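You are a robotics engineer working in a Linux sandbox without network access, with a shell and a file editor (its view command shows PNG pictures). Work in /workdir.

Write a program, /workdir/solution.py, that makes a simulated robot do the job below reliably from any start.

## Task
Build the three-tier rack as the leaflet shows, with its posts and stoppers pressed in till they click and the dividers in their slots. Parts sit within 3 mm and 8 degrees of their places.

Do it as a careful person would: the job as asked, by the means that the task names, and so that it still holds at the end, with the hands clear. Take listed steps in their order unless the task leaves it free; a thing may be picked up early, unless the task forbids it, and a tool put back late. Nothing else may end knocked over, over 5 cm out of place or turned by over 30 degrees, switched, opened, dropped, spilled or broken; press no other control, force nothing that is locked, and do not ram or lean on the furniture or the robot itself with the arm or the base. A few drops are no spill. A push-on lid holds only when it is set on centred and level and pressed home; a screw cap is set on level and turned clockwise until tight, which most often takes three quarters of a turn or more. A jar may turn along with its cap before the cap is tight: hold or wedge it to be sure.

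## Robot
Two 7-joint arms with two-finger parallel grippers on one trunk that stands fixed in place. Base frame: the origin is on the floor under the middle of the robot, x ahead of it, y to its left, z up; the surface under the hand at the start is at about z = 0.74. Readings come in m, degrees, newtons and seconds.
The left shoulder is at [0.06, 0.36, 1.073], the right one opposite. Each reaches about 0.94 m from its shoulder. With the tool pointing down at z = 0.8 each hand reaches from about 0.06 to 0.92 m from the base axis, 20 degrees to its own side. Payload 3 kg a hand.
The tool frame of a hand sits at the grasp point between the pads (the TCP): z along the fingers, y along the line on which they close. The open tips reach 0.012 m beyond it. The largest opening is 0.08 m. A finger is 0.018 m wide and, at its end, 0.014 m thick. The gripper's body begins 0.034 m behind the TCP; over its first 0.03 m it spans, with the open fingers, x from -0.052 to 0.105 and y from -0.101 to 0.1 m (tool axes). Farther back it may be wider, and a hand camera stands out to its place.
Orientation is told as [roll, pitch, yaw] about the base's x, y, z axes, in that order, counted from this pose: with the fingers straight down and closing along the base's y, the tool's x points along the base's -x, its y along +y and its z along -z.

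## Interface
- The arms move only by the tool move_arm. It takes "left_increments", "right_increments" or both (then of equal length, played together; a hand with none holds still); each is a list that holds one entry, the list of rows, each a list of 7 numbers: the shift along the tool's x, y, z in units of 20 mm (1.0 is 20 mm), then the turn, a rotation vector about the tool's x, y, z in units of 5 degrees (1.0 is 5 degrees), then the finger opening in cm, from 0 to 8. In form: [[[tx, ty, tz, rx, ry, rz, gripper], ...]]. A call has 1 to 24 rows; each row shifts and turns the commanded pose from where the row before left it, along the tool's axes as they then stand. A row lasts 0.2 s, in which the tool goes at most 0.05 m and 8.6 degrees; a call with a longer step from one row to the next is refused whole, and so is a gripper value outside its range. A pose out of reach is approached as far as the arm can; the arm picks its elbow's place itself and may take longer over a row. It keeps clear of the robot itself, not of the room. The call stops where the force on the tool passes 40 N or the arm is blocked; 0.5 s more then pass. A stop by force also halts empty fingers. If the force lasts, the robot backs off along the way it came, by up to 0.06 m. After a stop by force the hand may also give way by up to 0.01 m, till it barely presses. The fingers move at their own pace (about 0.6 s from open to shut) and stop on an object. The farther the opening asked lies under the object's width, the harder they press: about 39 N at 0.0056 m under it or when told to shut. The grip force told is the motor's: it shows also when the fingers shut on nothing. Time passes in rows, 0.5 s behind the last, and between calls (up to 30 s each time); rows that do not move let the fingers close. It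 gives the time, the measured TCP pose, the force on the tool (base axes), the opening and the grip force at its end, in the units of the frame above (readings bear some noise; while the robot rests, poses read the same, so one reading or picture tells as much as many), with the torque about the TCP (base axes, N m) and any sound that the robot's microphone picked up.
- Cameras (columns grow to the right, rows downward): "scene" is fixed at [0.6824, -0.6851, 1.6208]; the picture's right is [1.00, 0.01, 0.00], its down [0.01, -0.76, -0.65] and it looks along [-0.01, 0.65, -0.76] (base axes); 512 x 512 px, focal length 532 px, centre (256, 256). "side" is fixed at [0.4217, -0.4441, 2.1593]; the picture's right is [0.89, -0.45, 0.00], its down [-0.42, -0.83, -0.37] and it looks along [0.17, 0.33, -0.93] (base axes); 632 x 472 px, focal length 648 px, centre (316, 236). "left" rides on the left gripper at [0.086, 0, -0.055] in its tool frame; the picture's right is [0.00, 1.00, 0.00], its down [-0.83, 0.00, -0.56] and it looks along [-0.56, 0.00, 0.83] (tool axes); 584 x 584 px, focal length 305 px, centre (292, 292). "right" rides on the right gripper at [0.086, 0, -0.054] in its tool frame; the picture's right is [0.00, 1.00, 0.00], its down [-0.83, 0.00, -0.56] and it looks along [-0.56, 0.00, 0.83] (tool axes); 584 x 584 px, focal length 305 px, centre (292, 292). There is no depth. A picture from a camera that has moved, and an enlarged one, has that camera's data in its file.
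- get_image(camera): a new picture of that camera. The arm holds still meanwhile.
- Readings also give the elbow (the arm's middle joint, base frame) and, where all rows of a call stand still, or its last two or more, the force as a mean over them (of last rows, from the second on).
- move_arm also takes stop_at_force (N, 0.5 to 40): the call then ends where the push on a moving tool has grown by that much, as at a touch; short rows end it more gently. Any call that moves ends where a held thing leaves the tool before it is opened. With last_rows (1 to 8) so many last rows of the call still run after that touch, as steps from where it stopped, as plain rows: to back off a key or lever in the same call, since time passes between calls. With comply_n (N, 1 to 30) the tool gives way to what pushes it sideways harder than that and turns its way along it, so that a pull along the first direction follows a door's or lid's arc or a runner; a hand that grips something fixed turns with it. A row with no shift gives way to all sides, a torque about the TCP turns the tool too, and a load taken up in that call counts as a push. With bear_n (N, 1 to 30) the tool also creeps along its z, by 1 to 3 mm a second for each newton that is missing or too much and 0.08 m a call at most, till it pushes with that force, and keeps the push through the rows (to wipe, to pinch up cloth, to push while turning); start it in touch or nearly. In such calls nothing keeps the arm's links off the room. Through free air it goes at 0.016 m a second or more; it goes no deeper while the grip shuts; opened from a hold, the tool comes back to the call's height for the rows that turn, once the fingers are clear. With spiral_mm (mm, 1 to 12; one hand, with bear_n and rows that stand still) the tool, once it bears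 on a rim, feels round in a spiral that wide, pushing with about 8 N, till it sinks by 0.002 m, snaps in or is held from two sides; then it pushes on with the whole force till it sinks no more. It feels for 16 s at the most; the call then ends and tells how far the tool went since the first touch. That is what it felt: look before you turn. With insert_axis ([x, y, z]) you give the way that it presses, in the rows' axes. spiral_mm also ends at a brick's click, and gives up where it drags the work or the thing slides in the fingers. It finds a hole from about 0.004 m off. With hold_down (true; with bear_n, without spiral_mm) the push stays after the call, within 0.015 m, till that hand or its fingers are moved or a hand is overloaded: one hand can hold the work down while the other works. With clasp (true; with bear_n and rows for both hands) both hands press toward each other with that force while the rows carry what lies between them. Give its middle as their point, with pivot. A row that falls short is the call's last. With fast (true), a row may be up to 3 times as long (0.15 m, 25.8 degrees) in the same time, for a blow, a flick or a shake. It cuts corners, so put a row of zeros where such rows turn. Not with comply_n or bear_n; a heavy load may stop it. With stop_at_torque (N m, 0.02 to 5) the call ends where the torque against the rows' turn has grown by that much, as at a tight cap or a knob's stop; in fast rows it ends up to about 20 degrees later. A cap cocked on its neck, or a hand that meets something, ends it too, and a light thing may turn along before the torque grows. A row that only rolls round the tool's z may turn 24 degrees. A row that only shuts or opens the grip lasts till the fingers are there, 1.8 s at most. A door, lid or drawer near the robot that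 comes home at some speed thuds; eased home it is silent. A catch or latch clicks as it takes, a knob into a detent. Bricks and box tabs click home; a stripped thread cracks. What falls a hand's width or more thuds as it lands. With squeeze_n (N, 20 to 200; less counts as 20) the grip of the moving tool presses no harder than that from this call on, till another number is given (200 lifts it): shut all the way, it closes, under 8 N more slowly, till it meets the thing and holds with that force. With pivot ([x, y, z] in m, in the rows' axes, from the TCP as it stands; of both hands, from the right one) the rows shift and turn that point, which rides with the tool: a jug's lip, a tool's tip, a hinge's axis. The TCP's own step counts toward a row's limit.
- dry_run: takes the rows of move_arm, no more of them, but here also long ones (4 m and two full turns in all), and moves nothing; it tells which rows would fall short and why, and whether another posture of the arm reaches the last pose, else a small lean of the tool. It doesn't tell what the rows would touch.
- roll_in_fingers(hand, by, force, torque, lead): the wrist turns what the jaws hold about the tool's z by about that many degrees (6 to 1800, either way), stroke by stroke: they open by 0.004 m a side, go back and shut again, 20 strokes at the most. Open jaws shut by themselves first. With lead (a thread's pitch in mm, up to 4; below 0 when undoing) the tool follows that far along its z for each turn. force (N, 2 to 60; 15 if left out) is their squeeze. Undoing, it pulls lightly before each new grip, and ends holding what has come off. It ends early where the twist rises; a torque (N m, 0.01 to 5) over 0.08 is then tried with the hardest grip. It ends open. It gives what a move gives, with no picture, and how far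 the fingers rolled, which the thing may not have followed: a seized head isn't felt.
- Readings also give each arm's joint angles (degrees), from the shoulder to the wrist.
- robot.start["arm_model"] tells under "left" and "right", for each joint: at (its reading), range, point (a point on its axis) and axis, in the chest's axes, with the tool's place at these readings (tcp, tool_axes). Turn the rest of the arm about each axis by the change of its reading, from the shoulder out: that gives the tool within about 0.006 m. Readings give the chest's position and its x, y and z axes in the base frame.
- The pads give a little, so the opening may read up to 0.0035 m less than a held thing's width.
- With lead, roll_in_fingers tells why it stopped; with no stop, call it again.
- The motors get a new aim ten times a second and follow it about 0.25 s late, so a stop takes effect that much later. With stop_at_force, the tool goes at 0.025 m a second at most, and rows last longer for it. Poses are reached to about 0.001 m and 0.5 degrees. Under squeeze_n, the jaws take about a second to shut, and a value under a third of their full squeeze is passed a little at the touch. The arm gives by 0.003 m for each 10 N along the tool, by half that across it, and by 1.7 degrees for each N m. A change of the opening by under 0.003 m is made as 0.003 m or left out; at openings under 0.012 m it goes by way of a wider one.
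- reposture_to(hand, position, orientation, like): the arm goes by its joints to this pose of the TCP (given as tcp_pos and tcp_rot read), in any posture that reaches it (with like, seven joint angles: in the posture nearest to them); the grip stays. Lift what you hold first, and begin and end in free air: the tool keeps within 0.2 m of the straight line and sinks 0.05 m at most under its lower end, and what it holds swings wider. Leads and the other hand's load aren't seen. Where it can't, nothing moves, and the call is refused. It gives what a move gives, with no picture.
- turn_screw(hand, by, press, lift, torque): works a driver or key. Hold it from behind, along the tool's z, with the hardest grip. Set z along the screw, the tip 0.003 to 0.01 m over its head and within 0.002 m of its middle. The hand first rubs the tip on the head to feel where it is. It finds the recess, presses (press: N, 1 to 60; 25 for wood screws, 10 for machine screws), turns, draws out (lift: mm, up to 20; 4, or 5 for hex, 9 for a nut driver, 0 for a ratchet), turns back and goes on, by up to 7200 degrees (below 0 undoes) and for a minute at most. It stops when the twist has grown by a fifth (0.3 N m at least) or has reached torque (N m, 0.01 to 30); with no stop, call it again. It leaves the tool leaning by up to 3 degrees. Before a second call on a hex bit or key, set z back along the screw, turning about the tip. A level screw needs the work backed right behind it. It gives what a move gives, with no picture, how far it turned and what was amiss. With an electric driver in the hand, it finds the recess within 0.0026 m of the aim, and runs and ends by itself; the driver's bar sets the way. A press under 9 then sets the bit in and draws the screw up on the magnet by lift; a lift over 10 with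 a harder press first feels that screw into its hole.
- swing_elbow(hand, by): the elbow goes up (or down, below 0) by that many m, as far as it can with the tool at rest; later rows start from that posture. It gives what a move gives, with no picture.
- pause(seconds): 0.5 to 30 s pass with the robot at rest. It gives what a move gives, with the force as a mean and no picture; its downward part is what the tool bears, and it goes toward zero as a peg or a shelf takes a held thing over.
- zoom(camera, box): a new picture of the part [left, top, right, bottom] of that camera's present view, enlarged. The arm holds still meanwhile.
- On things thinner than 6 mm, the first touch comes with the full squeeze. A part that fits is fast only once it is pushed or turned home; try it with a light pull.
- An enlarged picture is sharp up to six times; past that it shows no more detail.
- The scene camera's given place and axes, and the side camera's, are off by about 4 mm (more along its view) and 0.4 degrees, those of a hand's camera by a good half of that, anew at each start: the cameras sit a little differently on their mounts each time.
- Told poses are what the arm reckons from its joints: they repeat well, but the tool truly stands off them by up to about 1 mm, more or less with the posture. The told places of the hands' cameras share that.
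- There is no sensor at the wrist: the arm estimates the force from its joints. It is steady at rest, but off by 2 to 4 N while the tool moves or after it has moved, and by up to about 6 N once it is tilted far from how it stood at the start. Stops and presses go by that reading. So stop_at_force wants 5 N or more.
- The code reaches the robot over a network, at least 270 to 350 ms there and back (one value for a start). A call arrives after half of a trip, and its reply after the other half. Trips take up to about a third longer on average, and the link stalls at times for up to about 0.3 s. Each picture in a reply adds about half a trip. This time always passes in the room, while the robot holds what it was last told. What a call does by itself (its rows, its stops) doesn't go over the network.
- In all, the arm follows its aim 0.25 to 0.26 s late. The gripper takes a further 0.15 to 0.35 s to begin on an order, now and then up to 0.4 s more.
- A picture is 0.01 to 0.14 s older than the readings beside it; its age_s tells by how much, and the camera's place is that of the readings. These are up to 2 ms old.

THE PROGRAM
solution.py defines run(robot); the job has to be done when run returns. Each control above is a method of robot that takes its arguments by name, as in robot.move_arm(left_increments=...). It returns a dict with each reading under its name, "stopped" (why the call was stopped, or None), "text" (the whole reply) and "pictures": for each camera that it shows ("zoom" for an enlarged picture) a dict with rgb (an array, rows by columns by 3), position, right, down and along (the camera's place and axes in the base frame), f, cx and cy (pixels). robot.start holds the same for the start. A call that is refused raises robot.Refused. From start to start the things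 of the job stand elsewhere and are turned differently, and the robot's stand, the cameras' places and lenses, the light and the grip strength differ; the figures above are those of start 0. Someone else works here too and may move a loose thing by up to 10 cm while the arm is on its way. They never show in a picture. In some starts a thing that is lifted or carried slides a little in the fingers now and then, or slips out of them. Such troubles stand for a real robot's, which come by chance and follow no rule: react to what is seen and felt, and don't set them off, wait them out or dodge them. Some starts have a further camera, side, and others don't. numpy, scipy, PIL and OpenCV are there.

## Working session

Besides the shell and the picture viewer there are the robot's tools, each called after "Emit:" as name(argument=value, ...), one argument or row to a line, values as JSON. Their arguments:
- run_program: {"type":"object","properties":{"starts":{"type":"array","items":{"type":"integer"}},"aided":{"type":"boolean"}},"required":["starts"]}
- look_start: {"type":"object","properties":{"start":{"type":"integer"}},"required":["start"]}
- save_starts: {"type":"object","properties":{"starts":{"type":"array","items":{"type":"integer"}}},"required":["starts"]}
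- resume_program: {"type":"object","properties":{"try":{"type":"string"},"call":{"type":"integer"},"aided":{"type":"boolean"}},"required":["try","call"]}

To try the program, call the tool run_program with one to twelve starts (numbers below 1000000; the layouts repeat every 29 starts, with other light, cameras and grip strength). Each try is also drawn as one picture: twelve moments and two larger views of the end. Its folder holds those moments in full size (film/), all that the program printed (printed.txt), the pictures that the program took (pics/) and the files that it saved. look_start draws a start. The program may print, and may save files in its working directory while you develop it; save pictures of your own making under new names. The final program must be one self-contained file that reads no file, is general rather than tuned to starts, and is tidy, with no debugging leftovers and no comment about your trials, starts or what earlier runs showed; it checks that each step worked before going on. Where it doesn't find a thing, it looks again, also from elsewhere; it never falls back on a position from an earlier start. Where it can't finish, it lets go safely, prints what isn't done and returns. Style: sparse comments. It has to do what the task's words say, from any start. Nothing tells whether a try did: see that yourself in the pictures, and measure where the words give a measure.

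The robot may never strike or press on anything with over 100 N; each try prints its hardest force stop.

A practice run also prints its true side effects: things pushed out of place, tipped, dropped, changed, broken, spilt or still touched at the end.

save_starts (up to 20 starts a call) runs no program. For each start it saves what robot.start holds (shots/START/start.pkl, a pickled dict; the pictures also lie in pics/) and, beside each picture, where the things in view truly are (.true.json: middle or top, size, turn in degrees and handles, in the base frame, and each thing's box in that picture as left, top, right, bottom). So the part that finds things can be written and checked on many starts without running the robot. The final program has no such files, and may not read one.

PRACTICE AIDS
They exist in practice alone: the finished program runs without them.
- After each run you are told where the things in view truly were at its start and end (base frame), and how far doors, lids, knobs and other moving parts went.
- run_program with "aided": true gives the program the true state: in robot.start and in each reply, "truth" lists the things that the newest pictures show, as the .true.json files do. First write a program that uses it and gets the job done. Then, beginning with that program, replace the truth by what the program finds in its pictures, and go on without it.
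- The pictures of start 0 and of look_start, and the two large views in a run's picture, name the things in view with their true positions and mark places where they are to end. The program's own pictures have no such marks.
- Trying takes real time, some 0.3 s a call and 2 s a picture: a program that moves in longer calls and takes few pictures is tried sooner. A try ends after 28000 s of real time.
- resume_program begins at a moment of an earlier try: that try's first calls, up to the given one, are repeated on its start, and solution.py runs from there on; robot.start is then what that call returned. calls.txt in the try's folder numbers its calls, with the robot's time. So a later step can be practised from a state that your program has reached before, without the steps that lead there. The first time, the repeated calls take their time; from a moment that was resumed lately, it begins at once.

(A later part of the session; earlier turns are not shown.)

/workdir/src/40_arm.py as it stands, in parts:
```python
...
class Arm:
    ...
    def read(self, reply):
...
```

```bash
cd /workdir/runs && echo == 161; grep -v '^      t' 031_start161/log.txt | sed -n 9,62p | cut -c1-190; echo == 153; grep -n -B8 -A6 'TROUBLE the right arm' 031_start153/log.txt | cut -c1-260
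```

```text
== 161
site 0.6 [] 0.6 [ 0.7474 -0.0477]
relay stopper 334 [2.3, 2.8, 2.8, 2.9, 3.0, 3.0, 3.0, 3.1] 11.0
pick white stopper at [ 0.8796 -0.1177  0.7601] right cost 11.00 (0.8796 -0.1177 0.7694 200.5 0.0 22.0)
   confirm white stopper 0.89 moved [0.1, 0.5, 0.5] lean 89 turn 0.6
   picture v001_at_stopper
   grip (0.8750 -0.1190 0.7694 201.0 0.0 22.0) 0.033 cost 10.92
   aim (0.7984 -0.1971 0.7694 100.0 0.0 21.2) 5.7
   confirm white stopper 0.89 moved [-3.0, -0.5, -0.3] lean 89 turn -0.2
   picture v002_at_stopper
relay stopper 286 [2.6, 3.0, 3.1, 3.1, 3.2, 3.3, 3.3, 3.4] 15.1
pick white stopper at [0.8643 0.0418 0.7603] left cost 15.11 (0.8604 0.0453 0.7685 -203.6 0.0 22.0)
   confirm white stopper 0.89 moved [0.5, -3.6, -0.1] lean 91 turn 0.3
   picture v003_at_stopper
TROUBLE the white stopper does not lie as it seemed 
site 0.6 [2] 2.6 [ 0.7474 -0.0477]
make way 48 6
pick lavender tray at [ 0.7474 -0.0477  0.7693] right cost 8.50 (0.6859 -0.0485 0.7792 90.7 -0.0 0.0)
   confirm lavender tray 0.96 moved [-0.2, -0.1, -0.1] lean 0 turn 0.0
   picture v004_at_tray
   grip (0.6857 -0.0486 0.7791 90.7 -0.0 0.0) 0.022 cost 8.51
   aim (0.6428 -0.0087 0.7789 90.7 0.0 0.0) 8.5
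   confirm lavender tray 0.97 moved [-0.0, -0.3, 0.0] lean 0 turn 0.1
   picture v005_at_tray
relay stopper 166 [2.4, 3.0, 3.1, 3.2, 3.3, 3.3, 3.4, 3.5] 13.1
pick white stopper at [0.8648 0.0382 0.7602] left cost 13.10 (0.8602 0.0363 0.7658 -158.3 0.0 38.0)
   confirm white stopper 0.87 moved [0.2, -0.2, 0.0] lean 89 turn 0.0
   picture v006_at_stopper
   grip (0.8604 0.0361 0.7659 -158.3 0.0 38.0) 0.035 cost 13.20
   aim (0.5829 -0.0483 0.7821 -140.0 0.0 38.5) 6.7
   confirm white stopper 0.86 moved [-1.3, 3.4, -0.1] lean 89 turn -14.5
   picture v007_at_stopper
pick lavender tray at [ 0.7042 -0.0085  0.769 ] right cost 0.04 (0.6427 -0.0093 0.7790 90.8 0.0 -0.0)
   confirm lavender tray 0.96 moved [0.1, 0.1, 0.2] lean 0 turn 0.0
   picture v008_at_tray
   grip (0.6429 -0.0092 0.7792 90.8 0.0 -0.0) 0.022 cost 0.05
   aim (0.6859 -0.0483 0.7795 90.7 -0.0 0.0) 0.0
   confirm lavender tray 0.97 moved [0.2, 0.7, -0.2] lean 0 turn 0.3
   picture v009_at_tray
STEP divider lavender [ 0.7482 -0.078   0.753 ]
pick yellow divider at [ 0.6315 -0.2392  0.7692] right cost 0.21 (0.6315 -0.2392 0.7812 0.7 0.0 -0.0)
   confirm yellow divider 0.94 moved [-0.3, 0.2, 0.2] lean 0 turn 0.1
   picture v010_at_divider
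   grip (0.6312 -0.2390 0.7813 0.8 0.0 -0.0) 0.020 cost 0.22
   aim (0.7483 -0.0780 0.7853 1.1 -0.0 -0.0) 0.2
   watch 164 cost 2.24 (0.7466 0.1194 0.9240 -90.0 0.0 -36.0)
   inspect [('yellow divider', 203, 0.92), ('lavender tray', 694, 0.2)] held [0.5, 0.0, -0.9, -0.0, -0.1, 0.0] tier [7.2, 0.5, 0.0, 0.0, 0.0, -1.6] drift [-0.0, -0.4, 1.9, 0.4, 0.2, -0.1] [-
   picture v011_insp_divider
   rack moved [8.7, -49.1, -0.0, 0.0, -0.0, -0.6]
TROUBLE the lavender tray is not where it was 
STEP divider lavender [ 0.7968 -0.0684  0.753 ]
   aim (0.7970 -0.0684 0.7853 0.5 -0.0 0.0) 2.5
   watch 164 cost 2.27 (0.7952 0.1290 0.9239 -90.0 0.0 -36.0)
   inspect [('yellow divider', 253, 0.92), ('lavender tray', 649, 0.98)] held [-0.6, -0.0, -0.1, -0.0, 0.5, 0.0] tier [0.5, 0.3, 0.0, -0.0, 0.0, 0.0] drift [0.3, 0.4, 0.4, 0.1, 0.0, 0.0] [-0
   picture v012_insp_divider
== 153
506-      t752 r (0.5787 -0.2030 0.8068 86.5 0.2 -22.0) err [-0.4, -0.3, -0.6] [0.0, 0.2, -0.0] F [1.2, 1.9, -1.3] w 0.036 q [10, 26, 5, 129, 47, 26, -114]   
507-      t753 r (0.5791 -0.2027 0.7988 86.5 0.2 -22.1) err [0.0, 0.0, 0.4] [0.0, 0.2, -0.1] F [-0.3, 0.4, -0.5] w 0.036 q [10, 27, 5, 128, 47, 26, -115]   
508-      t755 r (0.5796 -0.2031 0.7643 86.5 0.2 -22.1) err [0.5, -0.4, -1.1] [0.0, 0.2, -0.1] F [0.0, 2.1, 1.3] w 0.036 q [8, 32, 7, 126, 50, 23, -118] {'stop_at_force': 10}  
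509-      t756 r (0.5790 -0.2027 0.7644 86.5 -0.1 -21.9) err [-0.2, 0.2, -0.6] [-0.0, -0.2, 0.1] F [-0.4, 1.6, 1.0] w 0.0206 q [9, 32, 8, 126, 50, 22, -118]   
510-      t758 r (0.5787 -0.2028 0.7944 86.5 -0.1 -21.8) err [-0.5, 0.0, -0.4] [-0.0, -0.1, 0.2] F [-1.3, 1.8, -2.3] w 0.0206 q [9, 28, 6, 128, 47, 25, -115]   
511-   draw in 1.6 (0.7199 -0.1912 0.7947 86.5 -0.0 -21.9)
512-      t761 r (0.7193 -0.1917 0.8528 86.5 -0.1 -21.9) err [-0.6, -0.5, 0.7] [-0.0, -0.1, 0.0] F [-1.1, 1.5, -1.5] w 0.0206 q [12, 37, -1, 100, 33, 42, -100]   
513-      t762 r (0.7203 -0.1908 0.8094 86.4 -0.2 -21.9) err [0.4, 0.4, 14.7] [-0.0, -0.2, 0.0] F [-1.9, 2.3, -0.7] w 0.0206 q [11, 42, 0, 98, 34, 39, -102]  stopped in row 3 (right hand): the arm was blocked; the commanded pose is now the measured one the rig
514:TROUBLE the right arm was stopped: stopped in row 3 (right hand): the arm was blocked; the commanded pose is now the measured one 
515-STEP stopper teal [ 0.7726 -0.1306  0.9848]
516-   aim (0.6311 0.0699 1.0089 135.2 0.0 67.9) 1.3
517-      t766 l (0.5984 0.5706 1.1095 0.3 -0.1 -0.1) err [-1.6, 0.6, -0.5] [0.3, -0.1, -0.1] F [-0.4, -1.0, -0.3] w 0.08 q [-19, 4, -2, 108, 0, 68, -21]   the right forearm leant on something, up to 8 N stops so far: 1
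518-      t772 r (0.6399 0.0452 1.0450 130.7 -0.2 57.4) err [0.8, -1.4, 0.5] [-0.1, -0.2, -0.2] F [0.8, 2.4, 1.3] w 0.0206 q [56, 35, -11, 82, -52, 79, -66]   the right forearm leant on something, up to 6 N stops so far: 1
519-      t773 r (0.6317 0.0694 1.0439 135.2 -0.2 67.4) err [0.6, -0.5, 1.0] [-0.0, -0.2, -0.5] F [1.1, 2.3, -0.1] w 0.0206 q [61, 38, -13, 82, -60, 80, -63]   stops so far: 1
520-   watch 146 cost 2.76 (0.7317 0.2385 1.1336 -120.0 0.0 -36.0)
```

```bash
cd /workdir/runs && echo == 169; grep -v '^      t' 031_start169/log.txt | grep -B32 -A10 'TROUBLE' | grep -v picture | cut -c1-230; echo == 149; grep -v '^      t' 031_start149/log.txt | grep -B34 -A22 'TROUBLE' | grep -v picture | cut -c1-200
```

```text
== 169
   down to 1.6 mm, aside [0.4, 0.5]
   pressed to 0.4 mm, clicked True
STEP stopper teal [ 0.8048 -0.1448  0.9855]
pick white stopper at [ 0.624  -0.1652  0.7602] left cost 3.53 (0.6196 -0.1643 0.7657 -11.9 0.0 -30.0)
   confirm white stopper 0.82 moved [0.4, 3.5, 1.4] lean 77 turn 0.6
   grip (0.6201 -0.1608 0.7681 -11.3 0.0 -30.0) 0.036 cost 3.40
   draw in inf False
   aim (0.7927 0.0517 1.0140 -162.7 0.0 47.3) 1.3
   watch 56 cost 2.73 (0.7971 -0.1457 1.1343 90.0 0.0 -36.0)
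   inspect [('white stopper', 63, 0.86), ('teal tray', 208, 0.87)] held [3.2, -0.1, 4.6, -0.3, -21.6, 0.4] tier [-0.3, 1.2, -0.0, 0.0, 0.0, -0.4] drift [-0.8, -1.9, -1.7, 0.2, 0.1, -0.3] [1.6, -0.8, -2.0, -0.1, -0.1, 0.2]
   inspect [('white stopper', 64, 0.91), ('teal tray', 202, 0.92)] held [-2.3, 0.1, -2.0, -0.5, 8.9, -0.3] tier [1.5, -1.2, 0.0, -0.0, 0.0, 0.2] drift [-0.5, -0.1, 0.1, -0.1, -0.1, 0.1] [0.0, -0.3, 0.1, -0.1, 0.1, 0.1]
   inspect [('white stopper', 59, 0.93), ('teal tray', 207, 1.0)] held [1.0, -0.1, 0.0, -0.2, 0.1, -0.4] tier [-0.1, -0.3, 0.0, -0.0, 0.0, -0.0] drift [0.3, 0.2, -0.2, 0.0, -0.2, 0.1] [-0.2, -0.4, 0.0, -0.1, 0.1, 0.1]
   down to 8.1 mm, aside [0.4, -0.2]
   down to 8.7 mm, aside [0.2, -0.6]
   down to 8.8 mm, aside [-0.9, 0.8]
   inspect [('white stopper', 50, 1.0), ('teal tray', 200, 1.0)] held [-0.3, 0.0, -0.4, -0.2, -0.3, -0.1] tier [0.4, 0.4, 0.0, -0.0, 0.0, 0.3] drift [-0.3, -0.1, -0.0, -0.0, -0.1, 0.1] [-0.1, -0.3, -0.1, -0.1, 0.1, 0.1]
   down to 8.9 mm, aside [-0.9, 0.1]
   down to 9.1 mm, aside [-1.1, 0.0]
   down to 12.9 mm, aside [1.4, 0.0]
   inspect [('white stopper', 49, 1.0), ('teal tray', 202, 1.0)] held [-0.2, 0.0, 0.1, -0.1, 0.0, -0.2] tier [0.4, -0.4, 0.0, -0.0, 0.0, -0.1] drift [-0.2, -0.1, -0.2, -0.0, -0.1, 0.1] [0.1, -0.5, -0.0, -0.1, 0.1, 0.1]
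   down to 8.1 mm, aside [-0.5, -0.5]
   down to 12.4 mm, aside [-2.1, -0.7]
   down to 14.1 mm, aside [2.6, 0.9]
   down to 13.6 mm, aside [0.7, -1.9]
   down to 14.1 mm, aside [-0.9, 2.0]
TROUBLE the white stopper does not go into its place 
STEP stopper teal [ 0.8051 -0.1429  0.9855]
   aim (0.7970 0.0621 1.0130 93.1 -1.2 60.2) 2.0
   watch 11 cost 2.35 (0.6054 0.0034 1.1343 15.0 0.0 -36.0)
   inspect [('white stopper', 65, 0.97), ('teal tray', 422, 0.76)] held [-0.3, 0.1, 0.5, 0.7, 1.5, 1.3] tier [-0.6, -0.6, 0.0, 0.0, -0.0, -0.1] drift [-0.3, 0.3, 0.2, -0.1, 0.0, -0.0] [-0.1, -0.0, 0.2, -0.0, -0.1, -0.2]
   down to 1.4 mm, aside [0.2, -0.0]
   pressed to 0.1 mm, clicked True
STEP stopper teal [ 0.8056 -0.1436  0.9855]
relay stopper 648 [2.4, 2.5, 2.5, 2.5, 2.5, 2.5, 2.6, 2.7] 10.4
pick white stopper at [ 0.6112 -0.0682  0.7604] right cost 10.44 (0.6112 -0.0665 0.7677 0.5 0.0 -12.0)
== 149
   grip (0.5771 0.0143 0.7801 -20.0 0.0 -12.0) 0.044 cost 7.01
   aim (0.7536 0.2422 0.7654 -20.0 0.4 -12.0) 4.8
   confirm white stopper 0.87 moved [-0.8, -0.5, -1.2] lean 90 turn -0.1
pick white stopper at [0.7561 0.2342 0.7598] left cost 2.21 (0.7555 0.2328 0.7653 -110.1 0.0 30.0)
   confirm white stopper 0.86 moved [0.4, 0.3, 0.6] lean 90 turn 0.1
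   grip (0.7559 0.2330 0.7659 -110.0 0.0 30.0) 0.036 cost 2.24
   aim (0.8057 0.0542 1.0085 -89.1 -0.0 -59.9) 1.6
   watch 10 cost 2.78 (0.6682 0.0128 1.1134 15.0 0.0 -36.0)
   inspect [('white stopper', 75, 0.83), ('teal tray', 370, 0.73)] held [-1.0, 0.3, 1.7, 0.6, 6.6, -0.8] tier [-0.8, -1.4, -0.0, 0.0, 0.0, -0.3] drift [-0.4, -0.5, 0.3, 0.0, 0.1, -0.1] [0.7, 0.7, -1.3
   inspect [('white stopper', 74, 0.77), ('teal tray', 334, 0.93)] held [0.2, 0.1, -0.4, 0.3, -2.1, 0.3] tier [0.1, 0.0, -0.0, 0.0, 0.0, -0.1] drift [-0.2, -0.7, 0.6, -0.4, 0.2, 0.0] [0.8, 0.9, -0.9, 
   down to 4.7 mm, aside [0.3, 0.2]
   down to 4.2 mm, aside [-0.4, 0.2]
   down to 4.7 mm, aside [0.7, 0.1]
   inspect [('white stopper', 74, 0.78), ('teal tray', 338, 0.93)] held [0.1, 0.2, -0.3, -0.1, 2.5, -0.5] tier [-0.8, 0.2, -0.0, 0.0, 0.0, 0.2] drift [-0.1, -0.7, 0.9, -0.2, 0.1, -0.0] [1.0, 0.6, -1.2
   down to 4.1 mm, aside [0.0, 0.1]
   down to 4.5 mm, aside [-0.4, 1.3]
   down to 13.0 mm, aside [-0.0, -0.9]
   inspect [('white stopper', 75, 0.79), ('teal tray', 333, 0.92)] held [0.1, 0.0, 0.1, -0.1, -4.2, 0.3] tier [0.4, 0.1, -0.0, 0.0, 0.0, 0.2] drift [0.1, -1.1, 0.4, -0.4, 0.3, 0.0] [0.7, 0.9, -0.6, 0.
   inspect [('white stopper', 75, 0.76), ('teal tray', 344, 0.88)] held [-0.6, 0.1, 0.8, 0.3, 6.3, -0.2] tier [-1.0, 0.1, -0.0, 0.0, -0.0, 0.2] drift [0.3, -0.1, 1.1, 0.3, 0.1, -0.0] [1.3, 0.7, -0.8, 
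   inspect [('white stopper', 75, 0.79), ('teal tray', 335, 0.93)] held [1.2, 0.0, -0.6, -0.0, -6.3, 0.4] tier [0.7, -0.0, 0.0, 0.0, 0.0, -0.2] drift [0.1, -1.0, 0.5, -0.4, 0.2, 0.0] [0.7, 0.9, -0.6, 
   down to 3.6 mm, aside [-0.1, -0.1]
   down to 4.1 mm, aside [0.3, 2.5]
   down to 13.9 mm, aside [-0.3, -3.5]
   down to 12.9 mm, aside [-1.4, 0.7]
   down to 13.9 mm, aside [2.1, -0.5]
TROUBLE the white stopper does not go into its place 
STEP stopper teal [ 0.808  -0.1474  0.9848]
   aim (0.8037 0.0565 1.0088 -88.3 0.8 -62.8) 1.9
   watch 0 cost 2.31 (0.6684 0.0131 1.1133 15.0 0.0 -36.0)
   inspect [('white stopper', 75, 0.76), ('teal tray', 343, 0.8)] held [-0.7, 0.1, 0.9, 0.5, 7.9, -0.4] tier [-2.0, 0.7, -0.0, 0.0, -0.0, 1.0] drift [0.8, -0.1, 1.1, 0.3, -0.0, -0.1] [1.4, 0.7, -1.1, 
   inspect [('white stopper', 75, 0.83), ('teal tray', 332, 0.92)] held [1.0, 0.1, -1.3, -0.1, -7.2, 0.3] tier [1.1, -0.3, -0.0, 0.0, 0.0, -0.3] drift [0.2, -0.9, 0.5, -0.4, 0.2, 0.0] [0.8, 0.8, -1.0,
   inspect [('white stopper', 73, 0.73), ('teal tray', 346, 0.88)] held [-1.1, 0.0, 0.6, -0.1, 2.9, -0.3] tier [-0.5, 0.2, -0.0, 0.0, 0.0, 0.1] drift [0.4, -0.7, 0.4, -0.3, 0.1, -0.1] [1.0, 1.0, -0.8,
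   down to 4.0 mm, aside [0.1, 0.3]
   down to 4.2 mm, aside [-0.6, -0.3]
   down to 4.3 mm, aside [1.2, -0.4]
   inspect [('white stopper', 73, 0.73), ('teal tray', 337, 0.92)] held [0.4, 0.0, -0.3, -0.3, -3.0, 0.4] tier [0.6, 0.0, -0.0, 0.0, 0.0, -0.3] drift [0.5, -1.1, 0.4, -0.4, 0.2, -0.0] [0.7, 0.9, -0.8,
   down to 4.5 mm, aside [0.3, 0.1]
   down to 4.2 mm, aside [-0.5, 1.2]
   down to 13.8 mm, aside [0.5, -1.9]
   inspect [('white stopper', 76, 0.74), ('teal tray', 344, 0.81)] held [-0.6, 0.1, 0.8, -0.2, 6.1, -0.5] tier [-1.6, 0.2, -0.0, 0.0, 0.0, 0.5] drift [0.8, -0.2, 0.8, 0.0, 0.0, -0.1] [1.3, 0.7, -1.1, 
   inspect [('white stopper', 75, 0.79), ('teal tray', 334, 0.92)] held [1.4, 0.1, -0.8, -0.0, -7.1, 0.5] tier [1.1, -0.3, -0.0, 0.0, 0.0, -0.3] drift [0.4, -1.1, 0.3, -0.5, 0.3, -0.0] [0.7, 0.9, -0.9
   inspect [('white stopper', 75, 0.72), ('teal tray', 347, 0.8)] held [-1.7, 0.0, 1.6, 0.6, 10.7, 0.1] tier [-1.5, 0.4, -0.0, 0.0, -0.0, 0.4] drift [0.8, -0.1, 1.2, 0.4, -0.0, -0.1] [1.5, 0.7, -1.1, 
   down to 6.0 mm, aside [0.3, -0.1]
   down to 13.4 mm, aside [-0.1, 2.9]
   down to 12.9 mm, aside [0.6, -3.0]
   down to 11.7 mm, aside [-1.1, -0.3]
   down to 6.1 mm, aside [1.3, -0.1]
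TROUBLE the white stopper does not go into its place 
STEP stopper teal [ 0.8109 -0.1432  0.9848]
   aim (0.8042 0.0622 1.0078 -101.9 0.8 -73.1) 3.1
   watch 10 cost 2.62 (0.6661 0.0184 1.1134 15.0 0.0 -36.0)
   inspect [('white stopper', 70, 0.83), ('teal tray', 375, 0.86)] held [1.7, -0.1, -1.2, -0.3, -10.7, 1.0] tier [1.6, 0.8, -0.0, 0.0, 0.0, -0.3] drift [0.7, -0.7, 0.2, -0.4, 0.1, 0.1] [0.5, 1.0, -0.5
   inspect [('white stopper', 71, 0.73), ('teal tray', 411, 0.82)] held [-1.4, 0.0, 1.6, -0.4, 7.3, 0.1] tier [-0.5, 0.1, -0.0, 0.0, -0.0, 0.0] drift [0.8, -0.5, 0.5, 0.2, 0.2, -0.1] [1.1, 0.9, -0.7, 
   inspect [('white stopper', 70, 0.8), ('teal tray', 388, 0.86)] held [1.2, -0.0, -1.0, 0.7, -6.7, -0.1] tier [0.7, -0.1, -0.0, 0.0, 0.0, -0.0] drift [0.6, -0.7, 0.1, -0.3, 0.2, 0.1] [0.4, 1.0, -0.7,
   down to 1.8 mm, aside [0.4, -0.5]
   pressed to 0.3 mm, clicked True
STEP stopper teal [ 0.8112 -0.1453  0.9848]
relay stopper 432 [2.2, 2.2, 2.3, 2.3, 2.4, 2.4, 2.4, 2.4] 6.6
pick white stopper at [0.5598 0.0948 0.7603] left cost 6.63 (0.5540 0.0963 0.7645 -104.1 0.0 -12.0)
   confirm white stopper 0.71 moved [-0.8, -3.7, -0.2] lean 89 turn 0.8
   grip (0.5532 0.0924 0.7644 -103.2 0.0 -12.0) 0.044 cost 6.77
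   aim (0.6921 0.2354 0.7653 -50.0 -0.8 -11.8) 4.9
   confirm white stopper 0.88 moved [-3.0, 5.9, -0.5] lean 89 turn -0.9
pick white stopper at [0.6938 0.2449 0.7605] left cost 2.27 (0.6949 0.2459 0.7656 -140.9 0.0 -22.0)
   confirm white stopper 0.81 moved [0.4, 0.1, 0.0] lean 90 turn -0.6
   grip (0.6953 0.2459 0.7656 -141.5 0.0 -22.0) 0.036 cost 2.32
   aim (0.6685 -0.1511 1.0084 -163.2 -0.0 67.8) 1.4
   watch 65 cost 2.32 (0.7241 -0.3416 1.1339 105.0 0.0 -36.0)
   inspect [('white stopper', 68, 0.96), ('teal tray', 470, 0.84)] held [-0.8, 0.5, 1.7, 0.2, 0.0, 1.0] tier [0.0, -0.0, 0.0, -0.0, -0.0, 0.2] drift [0.1, 0.7, 1.0, 0.2, -0.1, -0.0] [0.2, -1.3, 3.6, -
   down to 1.1 mm, aside [0.2, -0.1]
   pressed to -0.2 mm, clicked True
STEP stopper teal [ 0.8114 -0.1451  0.9848]
relay stopper 432 [2.2, 2.2, 2.2, 2.2, 2.3, 2.4, 2.4, 2.5] 7.3
pick white stopper at [ 0.6277 -0.1908  0.76  ] right cost 7.29 (0.6277 -0.1908 0.7651 -78.7 0.0 22.0)
   confirm white stopper 0.73 moved [-3.1, -1.8, 0.2] lean 76 turn -0.9
   confirm white stopper 0.89 moved [-0.1, 0.5, 0.0] lean 89 turn 0.9
   grip (0.6245 -0.1920 0.7653 -78.6 0.0 22.0) 0.035 cost 7.48
   aim (0.7272 -0.3408 0.7657 -50.0 0.0 21.5) 4.9
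TROUBLE the white stopper slipped out 
search [ 0.7268 -0.3413] {'tray': 0, 'post': 0, 'divider': 0, 'stopper': 1}
   stray stopper 2080 [ 0.9523 -0.2159  0.8186] [84.0, 76.0, 144.0] 0.17 [ 0.9366 -0.2036  0.8082] lean 67
   stray stopper 1592 [ 0.833  -0.5243  0.7688] [52.0, 100.0, 56.0] 0.12 [ 0.8313 -0.535   0.7719] lean 112
   stray stopper 346 [ 0.7205 -0.2183  0.764 ] [32.0, 40.0, 44.0] 0.89 [ 0.7176 -0.2171  0.7598] lean 90
   stray stopper 141 [ 0.7329 -0.5351  0.766 ] [24.0, 100.0, 56.0] 0.25 [ 0.7322 -0.5346  0.7764] lean 96
   stray stopper 123 [ 0.7828 -0.531   0.7715] [32.0, 88.0, 56.0] 0.19 [ 0.7778 -0.5193  0.7888] lean 66
   found white stopper [ 0.7176 -0.2171  0.7598] lean 90
STEP stopper teal [ 0.8114 -0.1451  0.9848]
relay stopper 432 [2.1, 2.2, 2.2, 2.2, 2.2, 2.3, 2.4, 2.4] 11.0
pick white stopper at [ 0.7176 -0.2171  0.7598] right cost 11.04 (0.7245 -0.2206 0.7672 102.4 0.0 -30.0)
   confirm white stopper 0.88 moved [-0.0, -0.4, 0.1] lean 90 turn 0.4
   grip (0.7245 -0.2209 0.7672 102.9 0.0 -30.0) 0.038 cost 11.06
   aim (0.7877 -0.4029 0.7675 40.0 -0.1 -30.0) 5.9
   confirm white stopper 0.89 moved [-3.0, -2.1, -0.9] lean 90 turn 0.5
pick white stopper at [ 0.7846 -0.3972  0.7601] right cost 2.26 (0.7804 -0.3923 0.7657 130.5 0.0 30.0)
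   confirm white stopper 0.87 moved [0.3, -0.1, 0.0] lean 89 turn -0.6
   grip (0.7808 -0.3923 0.7657 129.9 0.0 30.0) 0.036 cost 2.28
   aim (0.8102 -0.1506 1.0142 77.0 0.0 -59.4) 1.2
```

```bash
cd /workdir/runs && grep -l leant 0*/log.txt; sed -n 513p 031_start153/log.txt; ls 031_start169/v04[2-9]* 031_start149/v05[0-6]*; grep -n -A28 'picture v045_insp' 031_start169/log.txt | cut -c1-250 | head -40
```

```text
011_start2/log.txt
011_start5/log.txt
015_start60/log.txt
031_start153/log.txt
      t762 r (0.7203 -0.1908 0.8094 86.4 -0.2 -21.9) err [0.4, 0.4, 14.7] [-0.0, -0.2, 0.0] F [-1.9, 2.3, -0.7] w 0.0206 q [11, 42, 0, 98, 34, 39, -102]  stopped in row 3 (right hand): the arm was blocked; the commanded pose is now the measured one the right forearm leant on something, up to 18 N stops so far: 1
031_start149/v050_insp_stopper.jpg
031_start149/v051_insp_stopper.jpg
031_start149/v052_insp_stopper.jpg
031_start149/v053_insp_stopper.jpg
031_start149/v054_insp_stopper.jpg
031_start149/v055_insp_stopper.jpg
031_start149/v056_insp_stopper.jpg
031_start169/v042_insp_stopper.jpg
031_start169/v043_at_stopper.jpg
031_start169/v044_insp_stopper.jpg
031_start169/v045_insp_stopper.jpg
031_start169/v046_insp_stopper.jpg
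031_start169/v047_insp_stopper.jpg
031_start169/v048_insp_stopper.jpg
031_start169/v049_insp_stopper.jpg
547:   picture v045_insp_stopper
548-      t840 l (0.7905 0.0512 1.0471 -162.4 -0.3 60.0) err [0.1, -0.6, -0.5] [-0.2, -0.0, -0.0] F [2.1, -2.6, 1.5] w 0.0206 q [31, 33, -6, 89, -77, 37, -78]   
549-   inspect [('white stopper', 59, 0.93), ('teal tray', 207, 1.0)] held [1.0, -0.1, 0.0, -0.2, 0.1, -0.4] tier [-0.1, -0.3, 0.0, -0.0, 0.0, -0.0] drift [0.3, 0.2, -0.2, 0.0, -0.2, 0.1] [-0.2, -0.4, 0.0, -0.1, 0.1, 0.1]
550-   picture v046_insp_stopper
551-      t843 l (0.7909 0.0515 1.0313 -162.2 -0.9 59.8) err [0.6, -0.0, -0.5] [-0.0, -0.2, -0.1] F [2.7, -2.5, 2.6] w 0.0206 q [32, 34, -6, 89, -78, 36, -76]   
552-      t845 l (0.7909 0.0514 1.0209 -162.3 -0.7 59.4) err [0.6, -0.1, 13.1] [-0.1, 0.0, -0.5] F [2.0, -2.7, 4.3] w 0.0206 q [32, 35, -6, 89, -78, 36, -76] {'stop_at_force': 7} stopped in row 8 (left hand): the force on the tool changed by as much 
553-   down to 8.1 mm, aside [0.4, -0.2]
554-      t846 l (0.7910 0.0514 1.0339 -162.3 -0.7 59.7) err [0.1, 0.0, 0.1] [0.0, 0.0, 0.3] F [1.2, -3.7, 1.9] w 0.0206 q [32, 34, -6, 89, -77, 36, -77]   
555-      t848 l (0.7907 0.0512 1.0311 -162.3 -0.5 60.1) err [0.1, 0.6, -0.7] [-0.1, 0.2, 0.2] F [1.9, -3.6, 1.9] w 0.0206 q [32, 34, -6, 89, -78, 36, -76]   
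556-      t850 l (0.7906 0.0509 1.0215 -161.9 -0.9 59.8) err [0.0, 0.3, 13.7] [0.3, -0.1, -0.1] F [2.9, -2.8, 3.2] w 0.0206 q [32, 35, -6, 88, -78, 37, -75] {'stop_at_force': 7} stopped in row 8 (left hand): the force on the tool changed by as much a
557-   down to 8.7 mm, aside [0.2, -0.6]
558-      t851 l (0.7907 0.0511 1.0327 -161.9 -0.7 60.2) err [0.1, 0.2, -1.1] [0.0, 0.2, 0.4] F [2.1, -3.0, 1.1] w 0.0206 q [32, 34, -6, 89, -78, 37, -76]   
559-      t852 l (0.7897 0.0521 1.0319 -162.4 -0.7 60.2) err [-0.3, -0.4, 0.1] [-0.2, 0.1, 0.3] F [1.6, -2.9, 0.9] w 0.0206 q [32, 34, -6, 89, -79, 36, -76]   
560-      t854 l (0.7894 0.0524 1.0216 -162.4 -0.7 59.8) err [-0.6, -0.1, 13.8] [-0.2, 0.1, -0.1] F [3.0, -3.2, 2.9] w 0.0206 q [32, 34, -6, 89, -79, 36, -75] {'stop_at_force': 7} stopped in row 7 (left hand): the force on the tool changed by as much
561-   down to 8.8 mm, aside [-0.9, 0.8]
562-      t856 l (0.7895 0.0523 1.0335 -162.4 -0.7 59.9) err [0.1, -0.1, -0.3] [0.0, 0.0, 0.1] F [1.0, -3.6, 2.1] w 0.0206 q [32, 33, -6, 89, -78, 36, -76]   
563-      t857 l (0.7903 0.0515 1.0466 -161.9 -1.1 60.1) err [0.0, -0.1, -0.2] [0.3, -0.4, 0.2] F [2.3, -2.1, 1.5] w 0.0206 q [32, 33, -6, 88, -77, 38, -78]   
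564-   inspect [('white stopper', 50, 1.0), ('teal tray', 200, 1.0)] held [-0.3, 0.0, -0.4, -0.2, -0.3, -0.1] tier [0.4, 0.4, 0.0, -0.0, 0.0, 0.3] drift [-0.3, -0.1, -0.0, -0.0, -0.1, 0.1] [-0.1, -0.3, -0.1, -0.1, 0.1, 0.1]
565-   picture v047_insp_stopper
566-      t859 l (0.7892 0.0523 1.0316 -161.9 -1.0 60.6) err [-0.6, -0.1, -0.2] [-0.1, -0.1, 0.4] F [2.2, -3.8, 2.2] w 0.0206 q [32, 34, -6, 89, -79, 37, -75]   
567-      t862 l (0.7891 0.0526 1.0217 -161.7 -0.9 59.9) err [-0.7, 0.2, 13.9] [0.0, 0.0, -0.3] F [1.9, -3.3, 3.1] w 0.0206 q [32, 34, -6, 89, -78, 37, -75] {'stop_at_force': 7} stopped in row 8 (left hand): the force on the tool changed by as much a
568-   down to 8.9 mm, aside [-0.9, 0.1]
569-      t863 l (0.7898 0.0524 1.0341 -161.8 -0.7 60.3) err [0.7, -0.2, 0.3] [-0.0, 0.2, 0.4] F [2.3, -3.1, 2.6] w 0.0206 q [32, 34, -6, 89, -78, 37, -76]   
570-      t864 l (0.7888 0.0523 1.0316 -161.8 -1.2 60.5) err [0.4, 0.3, -0.2] [-0.0, -0.3, 0.3] F [3.2, -3.2, 1.4] w 0.0206 q [32, 34, -6, 89, -79, 37, -75]   
571-      t866 l (0.7888 0.0524 1.0219 -161.8 -1.0 60.2) err [0.4, 0.4, 14.1] [0.0, -0.1, -0.0] F [1.9, -3.3, 3.4] w 0.0206 q [32, 34, -6, 89, -79, 37, -74] {'stop_at_force': 7} stopped in row 7 (left hand): the force on the tool changed by as much a
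572-   down to 9.1 mm, aside [-1.1, 0.0]
573-      t868 l (0.7887 0.0525 1.0333 -161.8 -1.0 60.3) err [-0.1, 0.1, -0.5] [0.0, 0.0, 0.1] F [1.7, -2.3, 1.3] w 0.0206 q [32, 33, -6, 89, -78, 37, -76]   
574-      t869 l (0.7913 0.0534 1.0310 -161.8 -1.0 60.3) err [0.0, 0.5, -0.8] [0.0, -0.1, 0.1] F [2.0, -4.4, 1.9] w 0.0206 q [32, 34, -6, 89, -78, 37, -76]   
575-      t871 l (0.7912 0.0524 1.0257 -161.8 -1.0 60.3) err [-0.1, -0.5, 17.9] [0.0, -0.1, 0.1] F [1.4, -3.3, 2.2] w 0.0206 q [32, 34, -6, 89, -79, 37, -75] {'stop_at_force': 7} stopped in row 5 (left hand): the force on the tool changed by as much 
```

```bash
cd /workdir/runs && python3 -c "
import cv2,numpy as np
ims=[cv2.imread(f) for f in ['031_start169/v046_insp_stopper.jpg','031_start169/v049_insp_stopper.jpg','031_start149/v050_insp_stopper.jpg','031_start149/v051_insp_stopper.jpg']]
print([i.shape for i in ims])
ims=[cv2.resize(i,(900,450)) for i in ims]
cv2.imwrite('/tmp/a.jpg',np.vstack([np.hstack(ims[:2]),np.hstack(ims[2:])]))"
```

```text
[(584, 1168, 3), (584, 1168, 3), (584, 1168, 3), (584, 1168, 3)]
```

View /tmp/a.jpg

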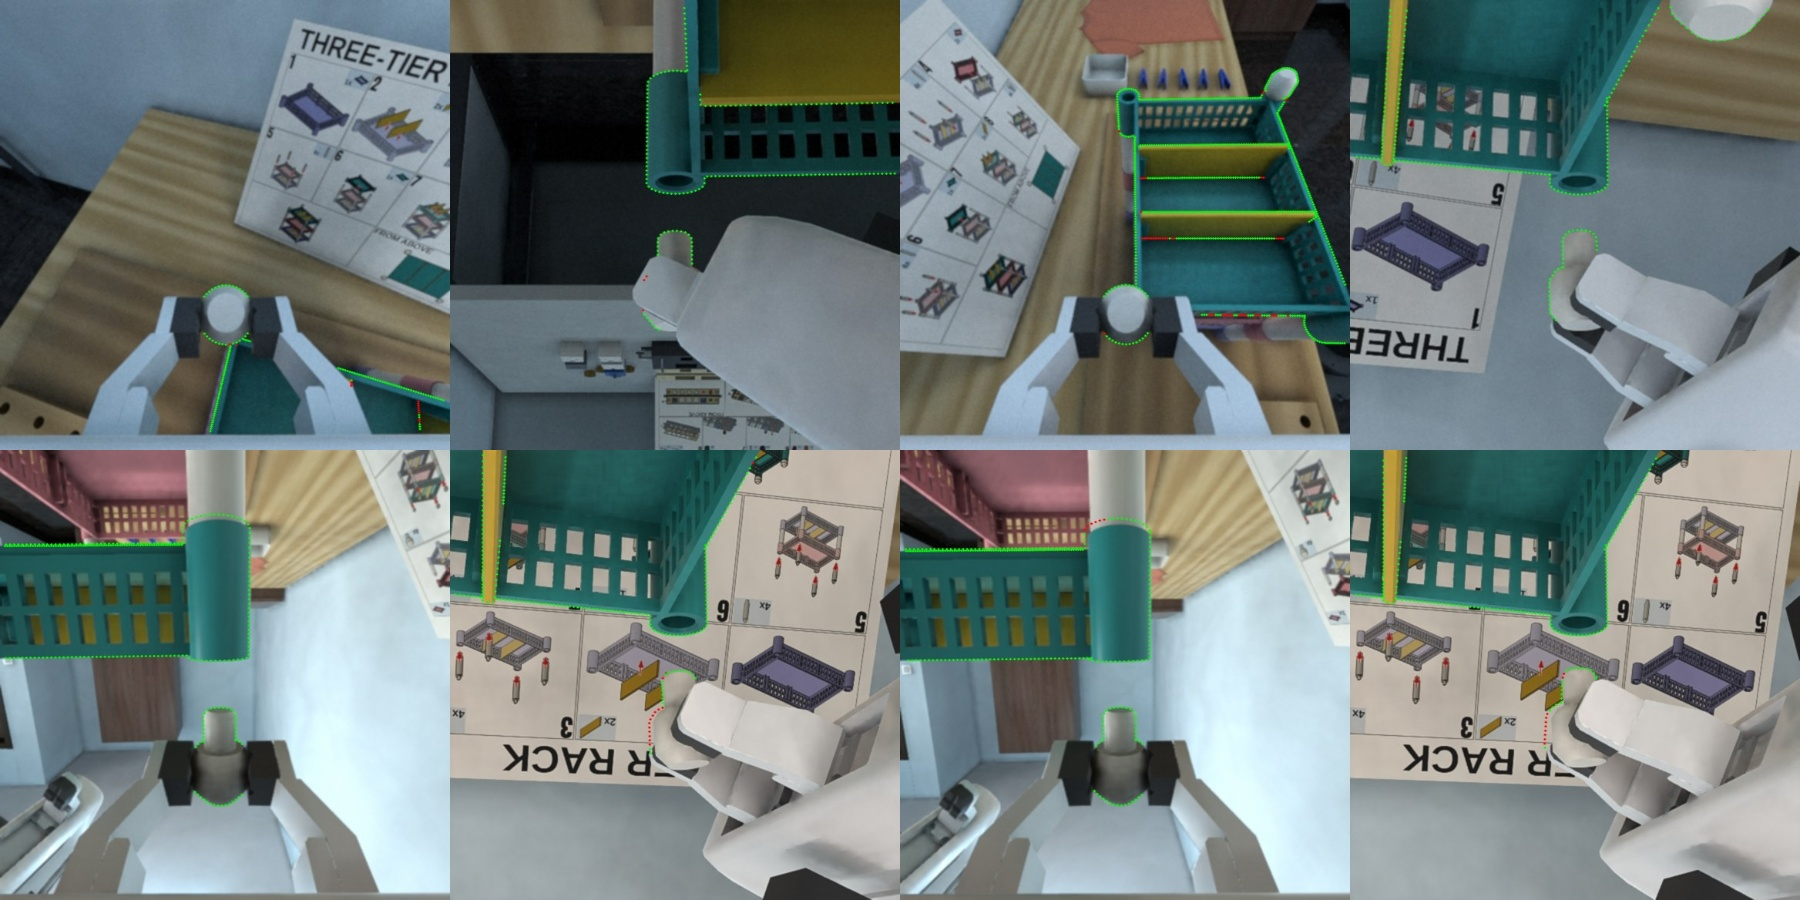

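```bash
cd /workdir/runs && python3 - <<'EOF'
import glob,re
for f in sorted(glob.glob('0[123]*/log.txt')):
    L=open(f).read().split('\n'); t=0; last=''
    for i,l in enumerate(L):
        m=re.match(r'      t(\d+)',l)
        if m: t=int(m.group(1))
        if l.startswith('search ['): s=l[:26]
        if l.startswith('   found') or 'rack moved' in l: last=l.strip()
        if l.startswith('TROUBLE') and 'not where it was' in l: print(f[:13],t,l[8:30],s if 'found' in last else '',last[:60])
EOF
```

```text
016_start75/l 280 the white stopper is n search [ 0.5848 -0.3732] { found white stopper [ 0.5885 -0.3761  0.7719] lean 91
016_start75/l 341 the lavender tray is n  rack moved [11.8, 16.5, -0.0, -0.0, -0.0, 8.6]
018_start97/l 233 the white stopper is n search [ 0.7796 -0.2179] { found white stopper [ 0.7921 -0.2219  0.7605] lean 89
018_start98/l 130 the white stopper is n search [0.6283 0.0565] {'t found white stopper [0.6122 0.0905 0.7599] lean 90
021_start95/l 1574 the white stopper is n search [ 0.6653 -0.0567] { found white stopper [ 0.6653 -0.0565  0.9745] lean 89
021_start95/l 1627 the white stopper is n search [ 0.6653 -0.0565] { found white stopper [ 0.6653 -0.0565  0.9744] lean 89
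021_start95/l 1681 the white stopper is n search [ 0.6653 -0.0565] { found white stopper [ 0.6652 -0.0568  0.9746] lean 88
021_start95/l 1846 the teal tray is not w  rack moved [0.0, 0.0, 0.0, 0.0, 0.0, 0.0]
021_start95/l 1892 the teal tray is not w  rack moved [0.0, 0.0, 0.0, 0.0, 0.0, 0.0]
021_start95/l 1934 the teal tray is not w  rack moved [0.0, 0.0, 0.0, 0.0, 0.0, 0.0]
021_start95/l 1989 the teal tray is not w  rack moved [0.0, 0.0, 0.0, 0.0, 0.0, 0.0]
021_start95/l 2031 the teal tray is not w  rack moved [0.0, 0.0, 0.0, 0.0, 0.0, 0.0]
022_start96/l 943 the white stopper is n search [0.6323 0.1426] {'t found white stopper [0.7118 0.1158 0.7612] lean 73
024_start101/ 940 the white stopper is n search [ 0.567  -0.2997] { found white stopper [ 0.5912 -0.3864  0.7714] lean 75
024_start102/ 908 the white post is not  search [0.8277 0.0098] {'t found white post [ 0.75   -0.1121  0.8682] lean 92
024_start103/ 134 the white stopper is n search [ 0.8797 -0.1175] { found white stopper [ 0.9288 -0.1346  0.7504] lean 93
024_start103/ 1340 the white stopper is n  rack moved [0.0, 0.0, 0.0, 0.0, 0.0, 0.0]
024_start106/ 1106 the pink tray is not w  rack moved [0.0, 0.0, 0.0, 0.0, 0.0, 0.0]
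024_start106/ 1151 the pink tray is not w  rack moved [0.0, 0.0, 0.0, 0.0, 0.0, 0.0]
024_start106/ 1233 the white post is not  search [0.7275 0.1644] {'t found white post [0.6691 0.2216 0.8372] lean 5
024_start106/ 1288 the pink tray is not w  rack moved [0.0, 0.0, 0.0, 0.0, 0.0, 0.0]
024_start106/ 1337 the pink tray is not w  rack moved [0.0, 0.0, 0.0, 0.0, 0.0, 0.0]
024_start106/ 1376 the white post is not  search [0.6692 0.2216] {'t found white post [0.6725 0.2268 0.8363] lean 5
024_start106/ 1428 the pink tray is not w  rack moved [0.0, 0.0, 0.0, 0.0, 0.0, 0.0]
024_start106/ 1476 the pink tray is not w  rack moved [0.0, 0.0, 0.0, 0.0, 0.0, 0.0]
026_start106/ 1374 the white stopper is n  rack moved [0.0, 0.0, 0.0, 0.0, 0.0, 0.0]
028_start132/ 125 the white stopper is n search [ 0.8789 -0.1172] { found white stopper [ 0.9281 -0.1334  0.7501] lean 92
028_start134/ 993 the white stopper is n  rack moved [0.0, 0.0, 0.0, -0.0, 0.0, 0.0]
028_start135/ 1035 the white stopper is n  rack moved [0.4, -0.0, 0.0, 0.0, -0.0, 0.0]
028_start140/ 900 the white stopper is n  rack moved [0.0, 0.0, 0.0, 0.0, 0.0, 0.0]
028_start141/ 496 the teal tray is not w search [ 0.775  -0.3091] { found teal tray [ 0.7605 -0.3355  0.7688] lean 0
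031_start151/ 162 the white stopper is n search [0.6187 0.0423] {'t found white stopper [0.6782 0.0001 0.7609] lean 88
031_start153/ 970 the white stopper is n search [0.7102 0.2988] {'t found white stopper [0.6946 0.3056 0.7622] lean 71
031_start161/ 280 the lavender tray is n  rack moved [8.7, -49.1, -0.0, 0.0, -0.0, -0.6]
031_start164/ 684 the yellow divider is  search [ 0.6411 -0.2811] { found yellow divider [ 0.6463 -0.2971  0.7618] lean 90
031_start168/ 911 the white stopper is n search [ 0.6233 -0.0485] { found white stopper [0.6563 0.0347 0.7596] lean 90
```

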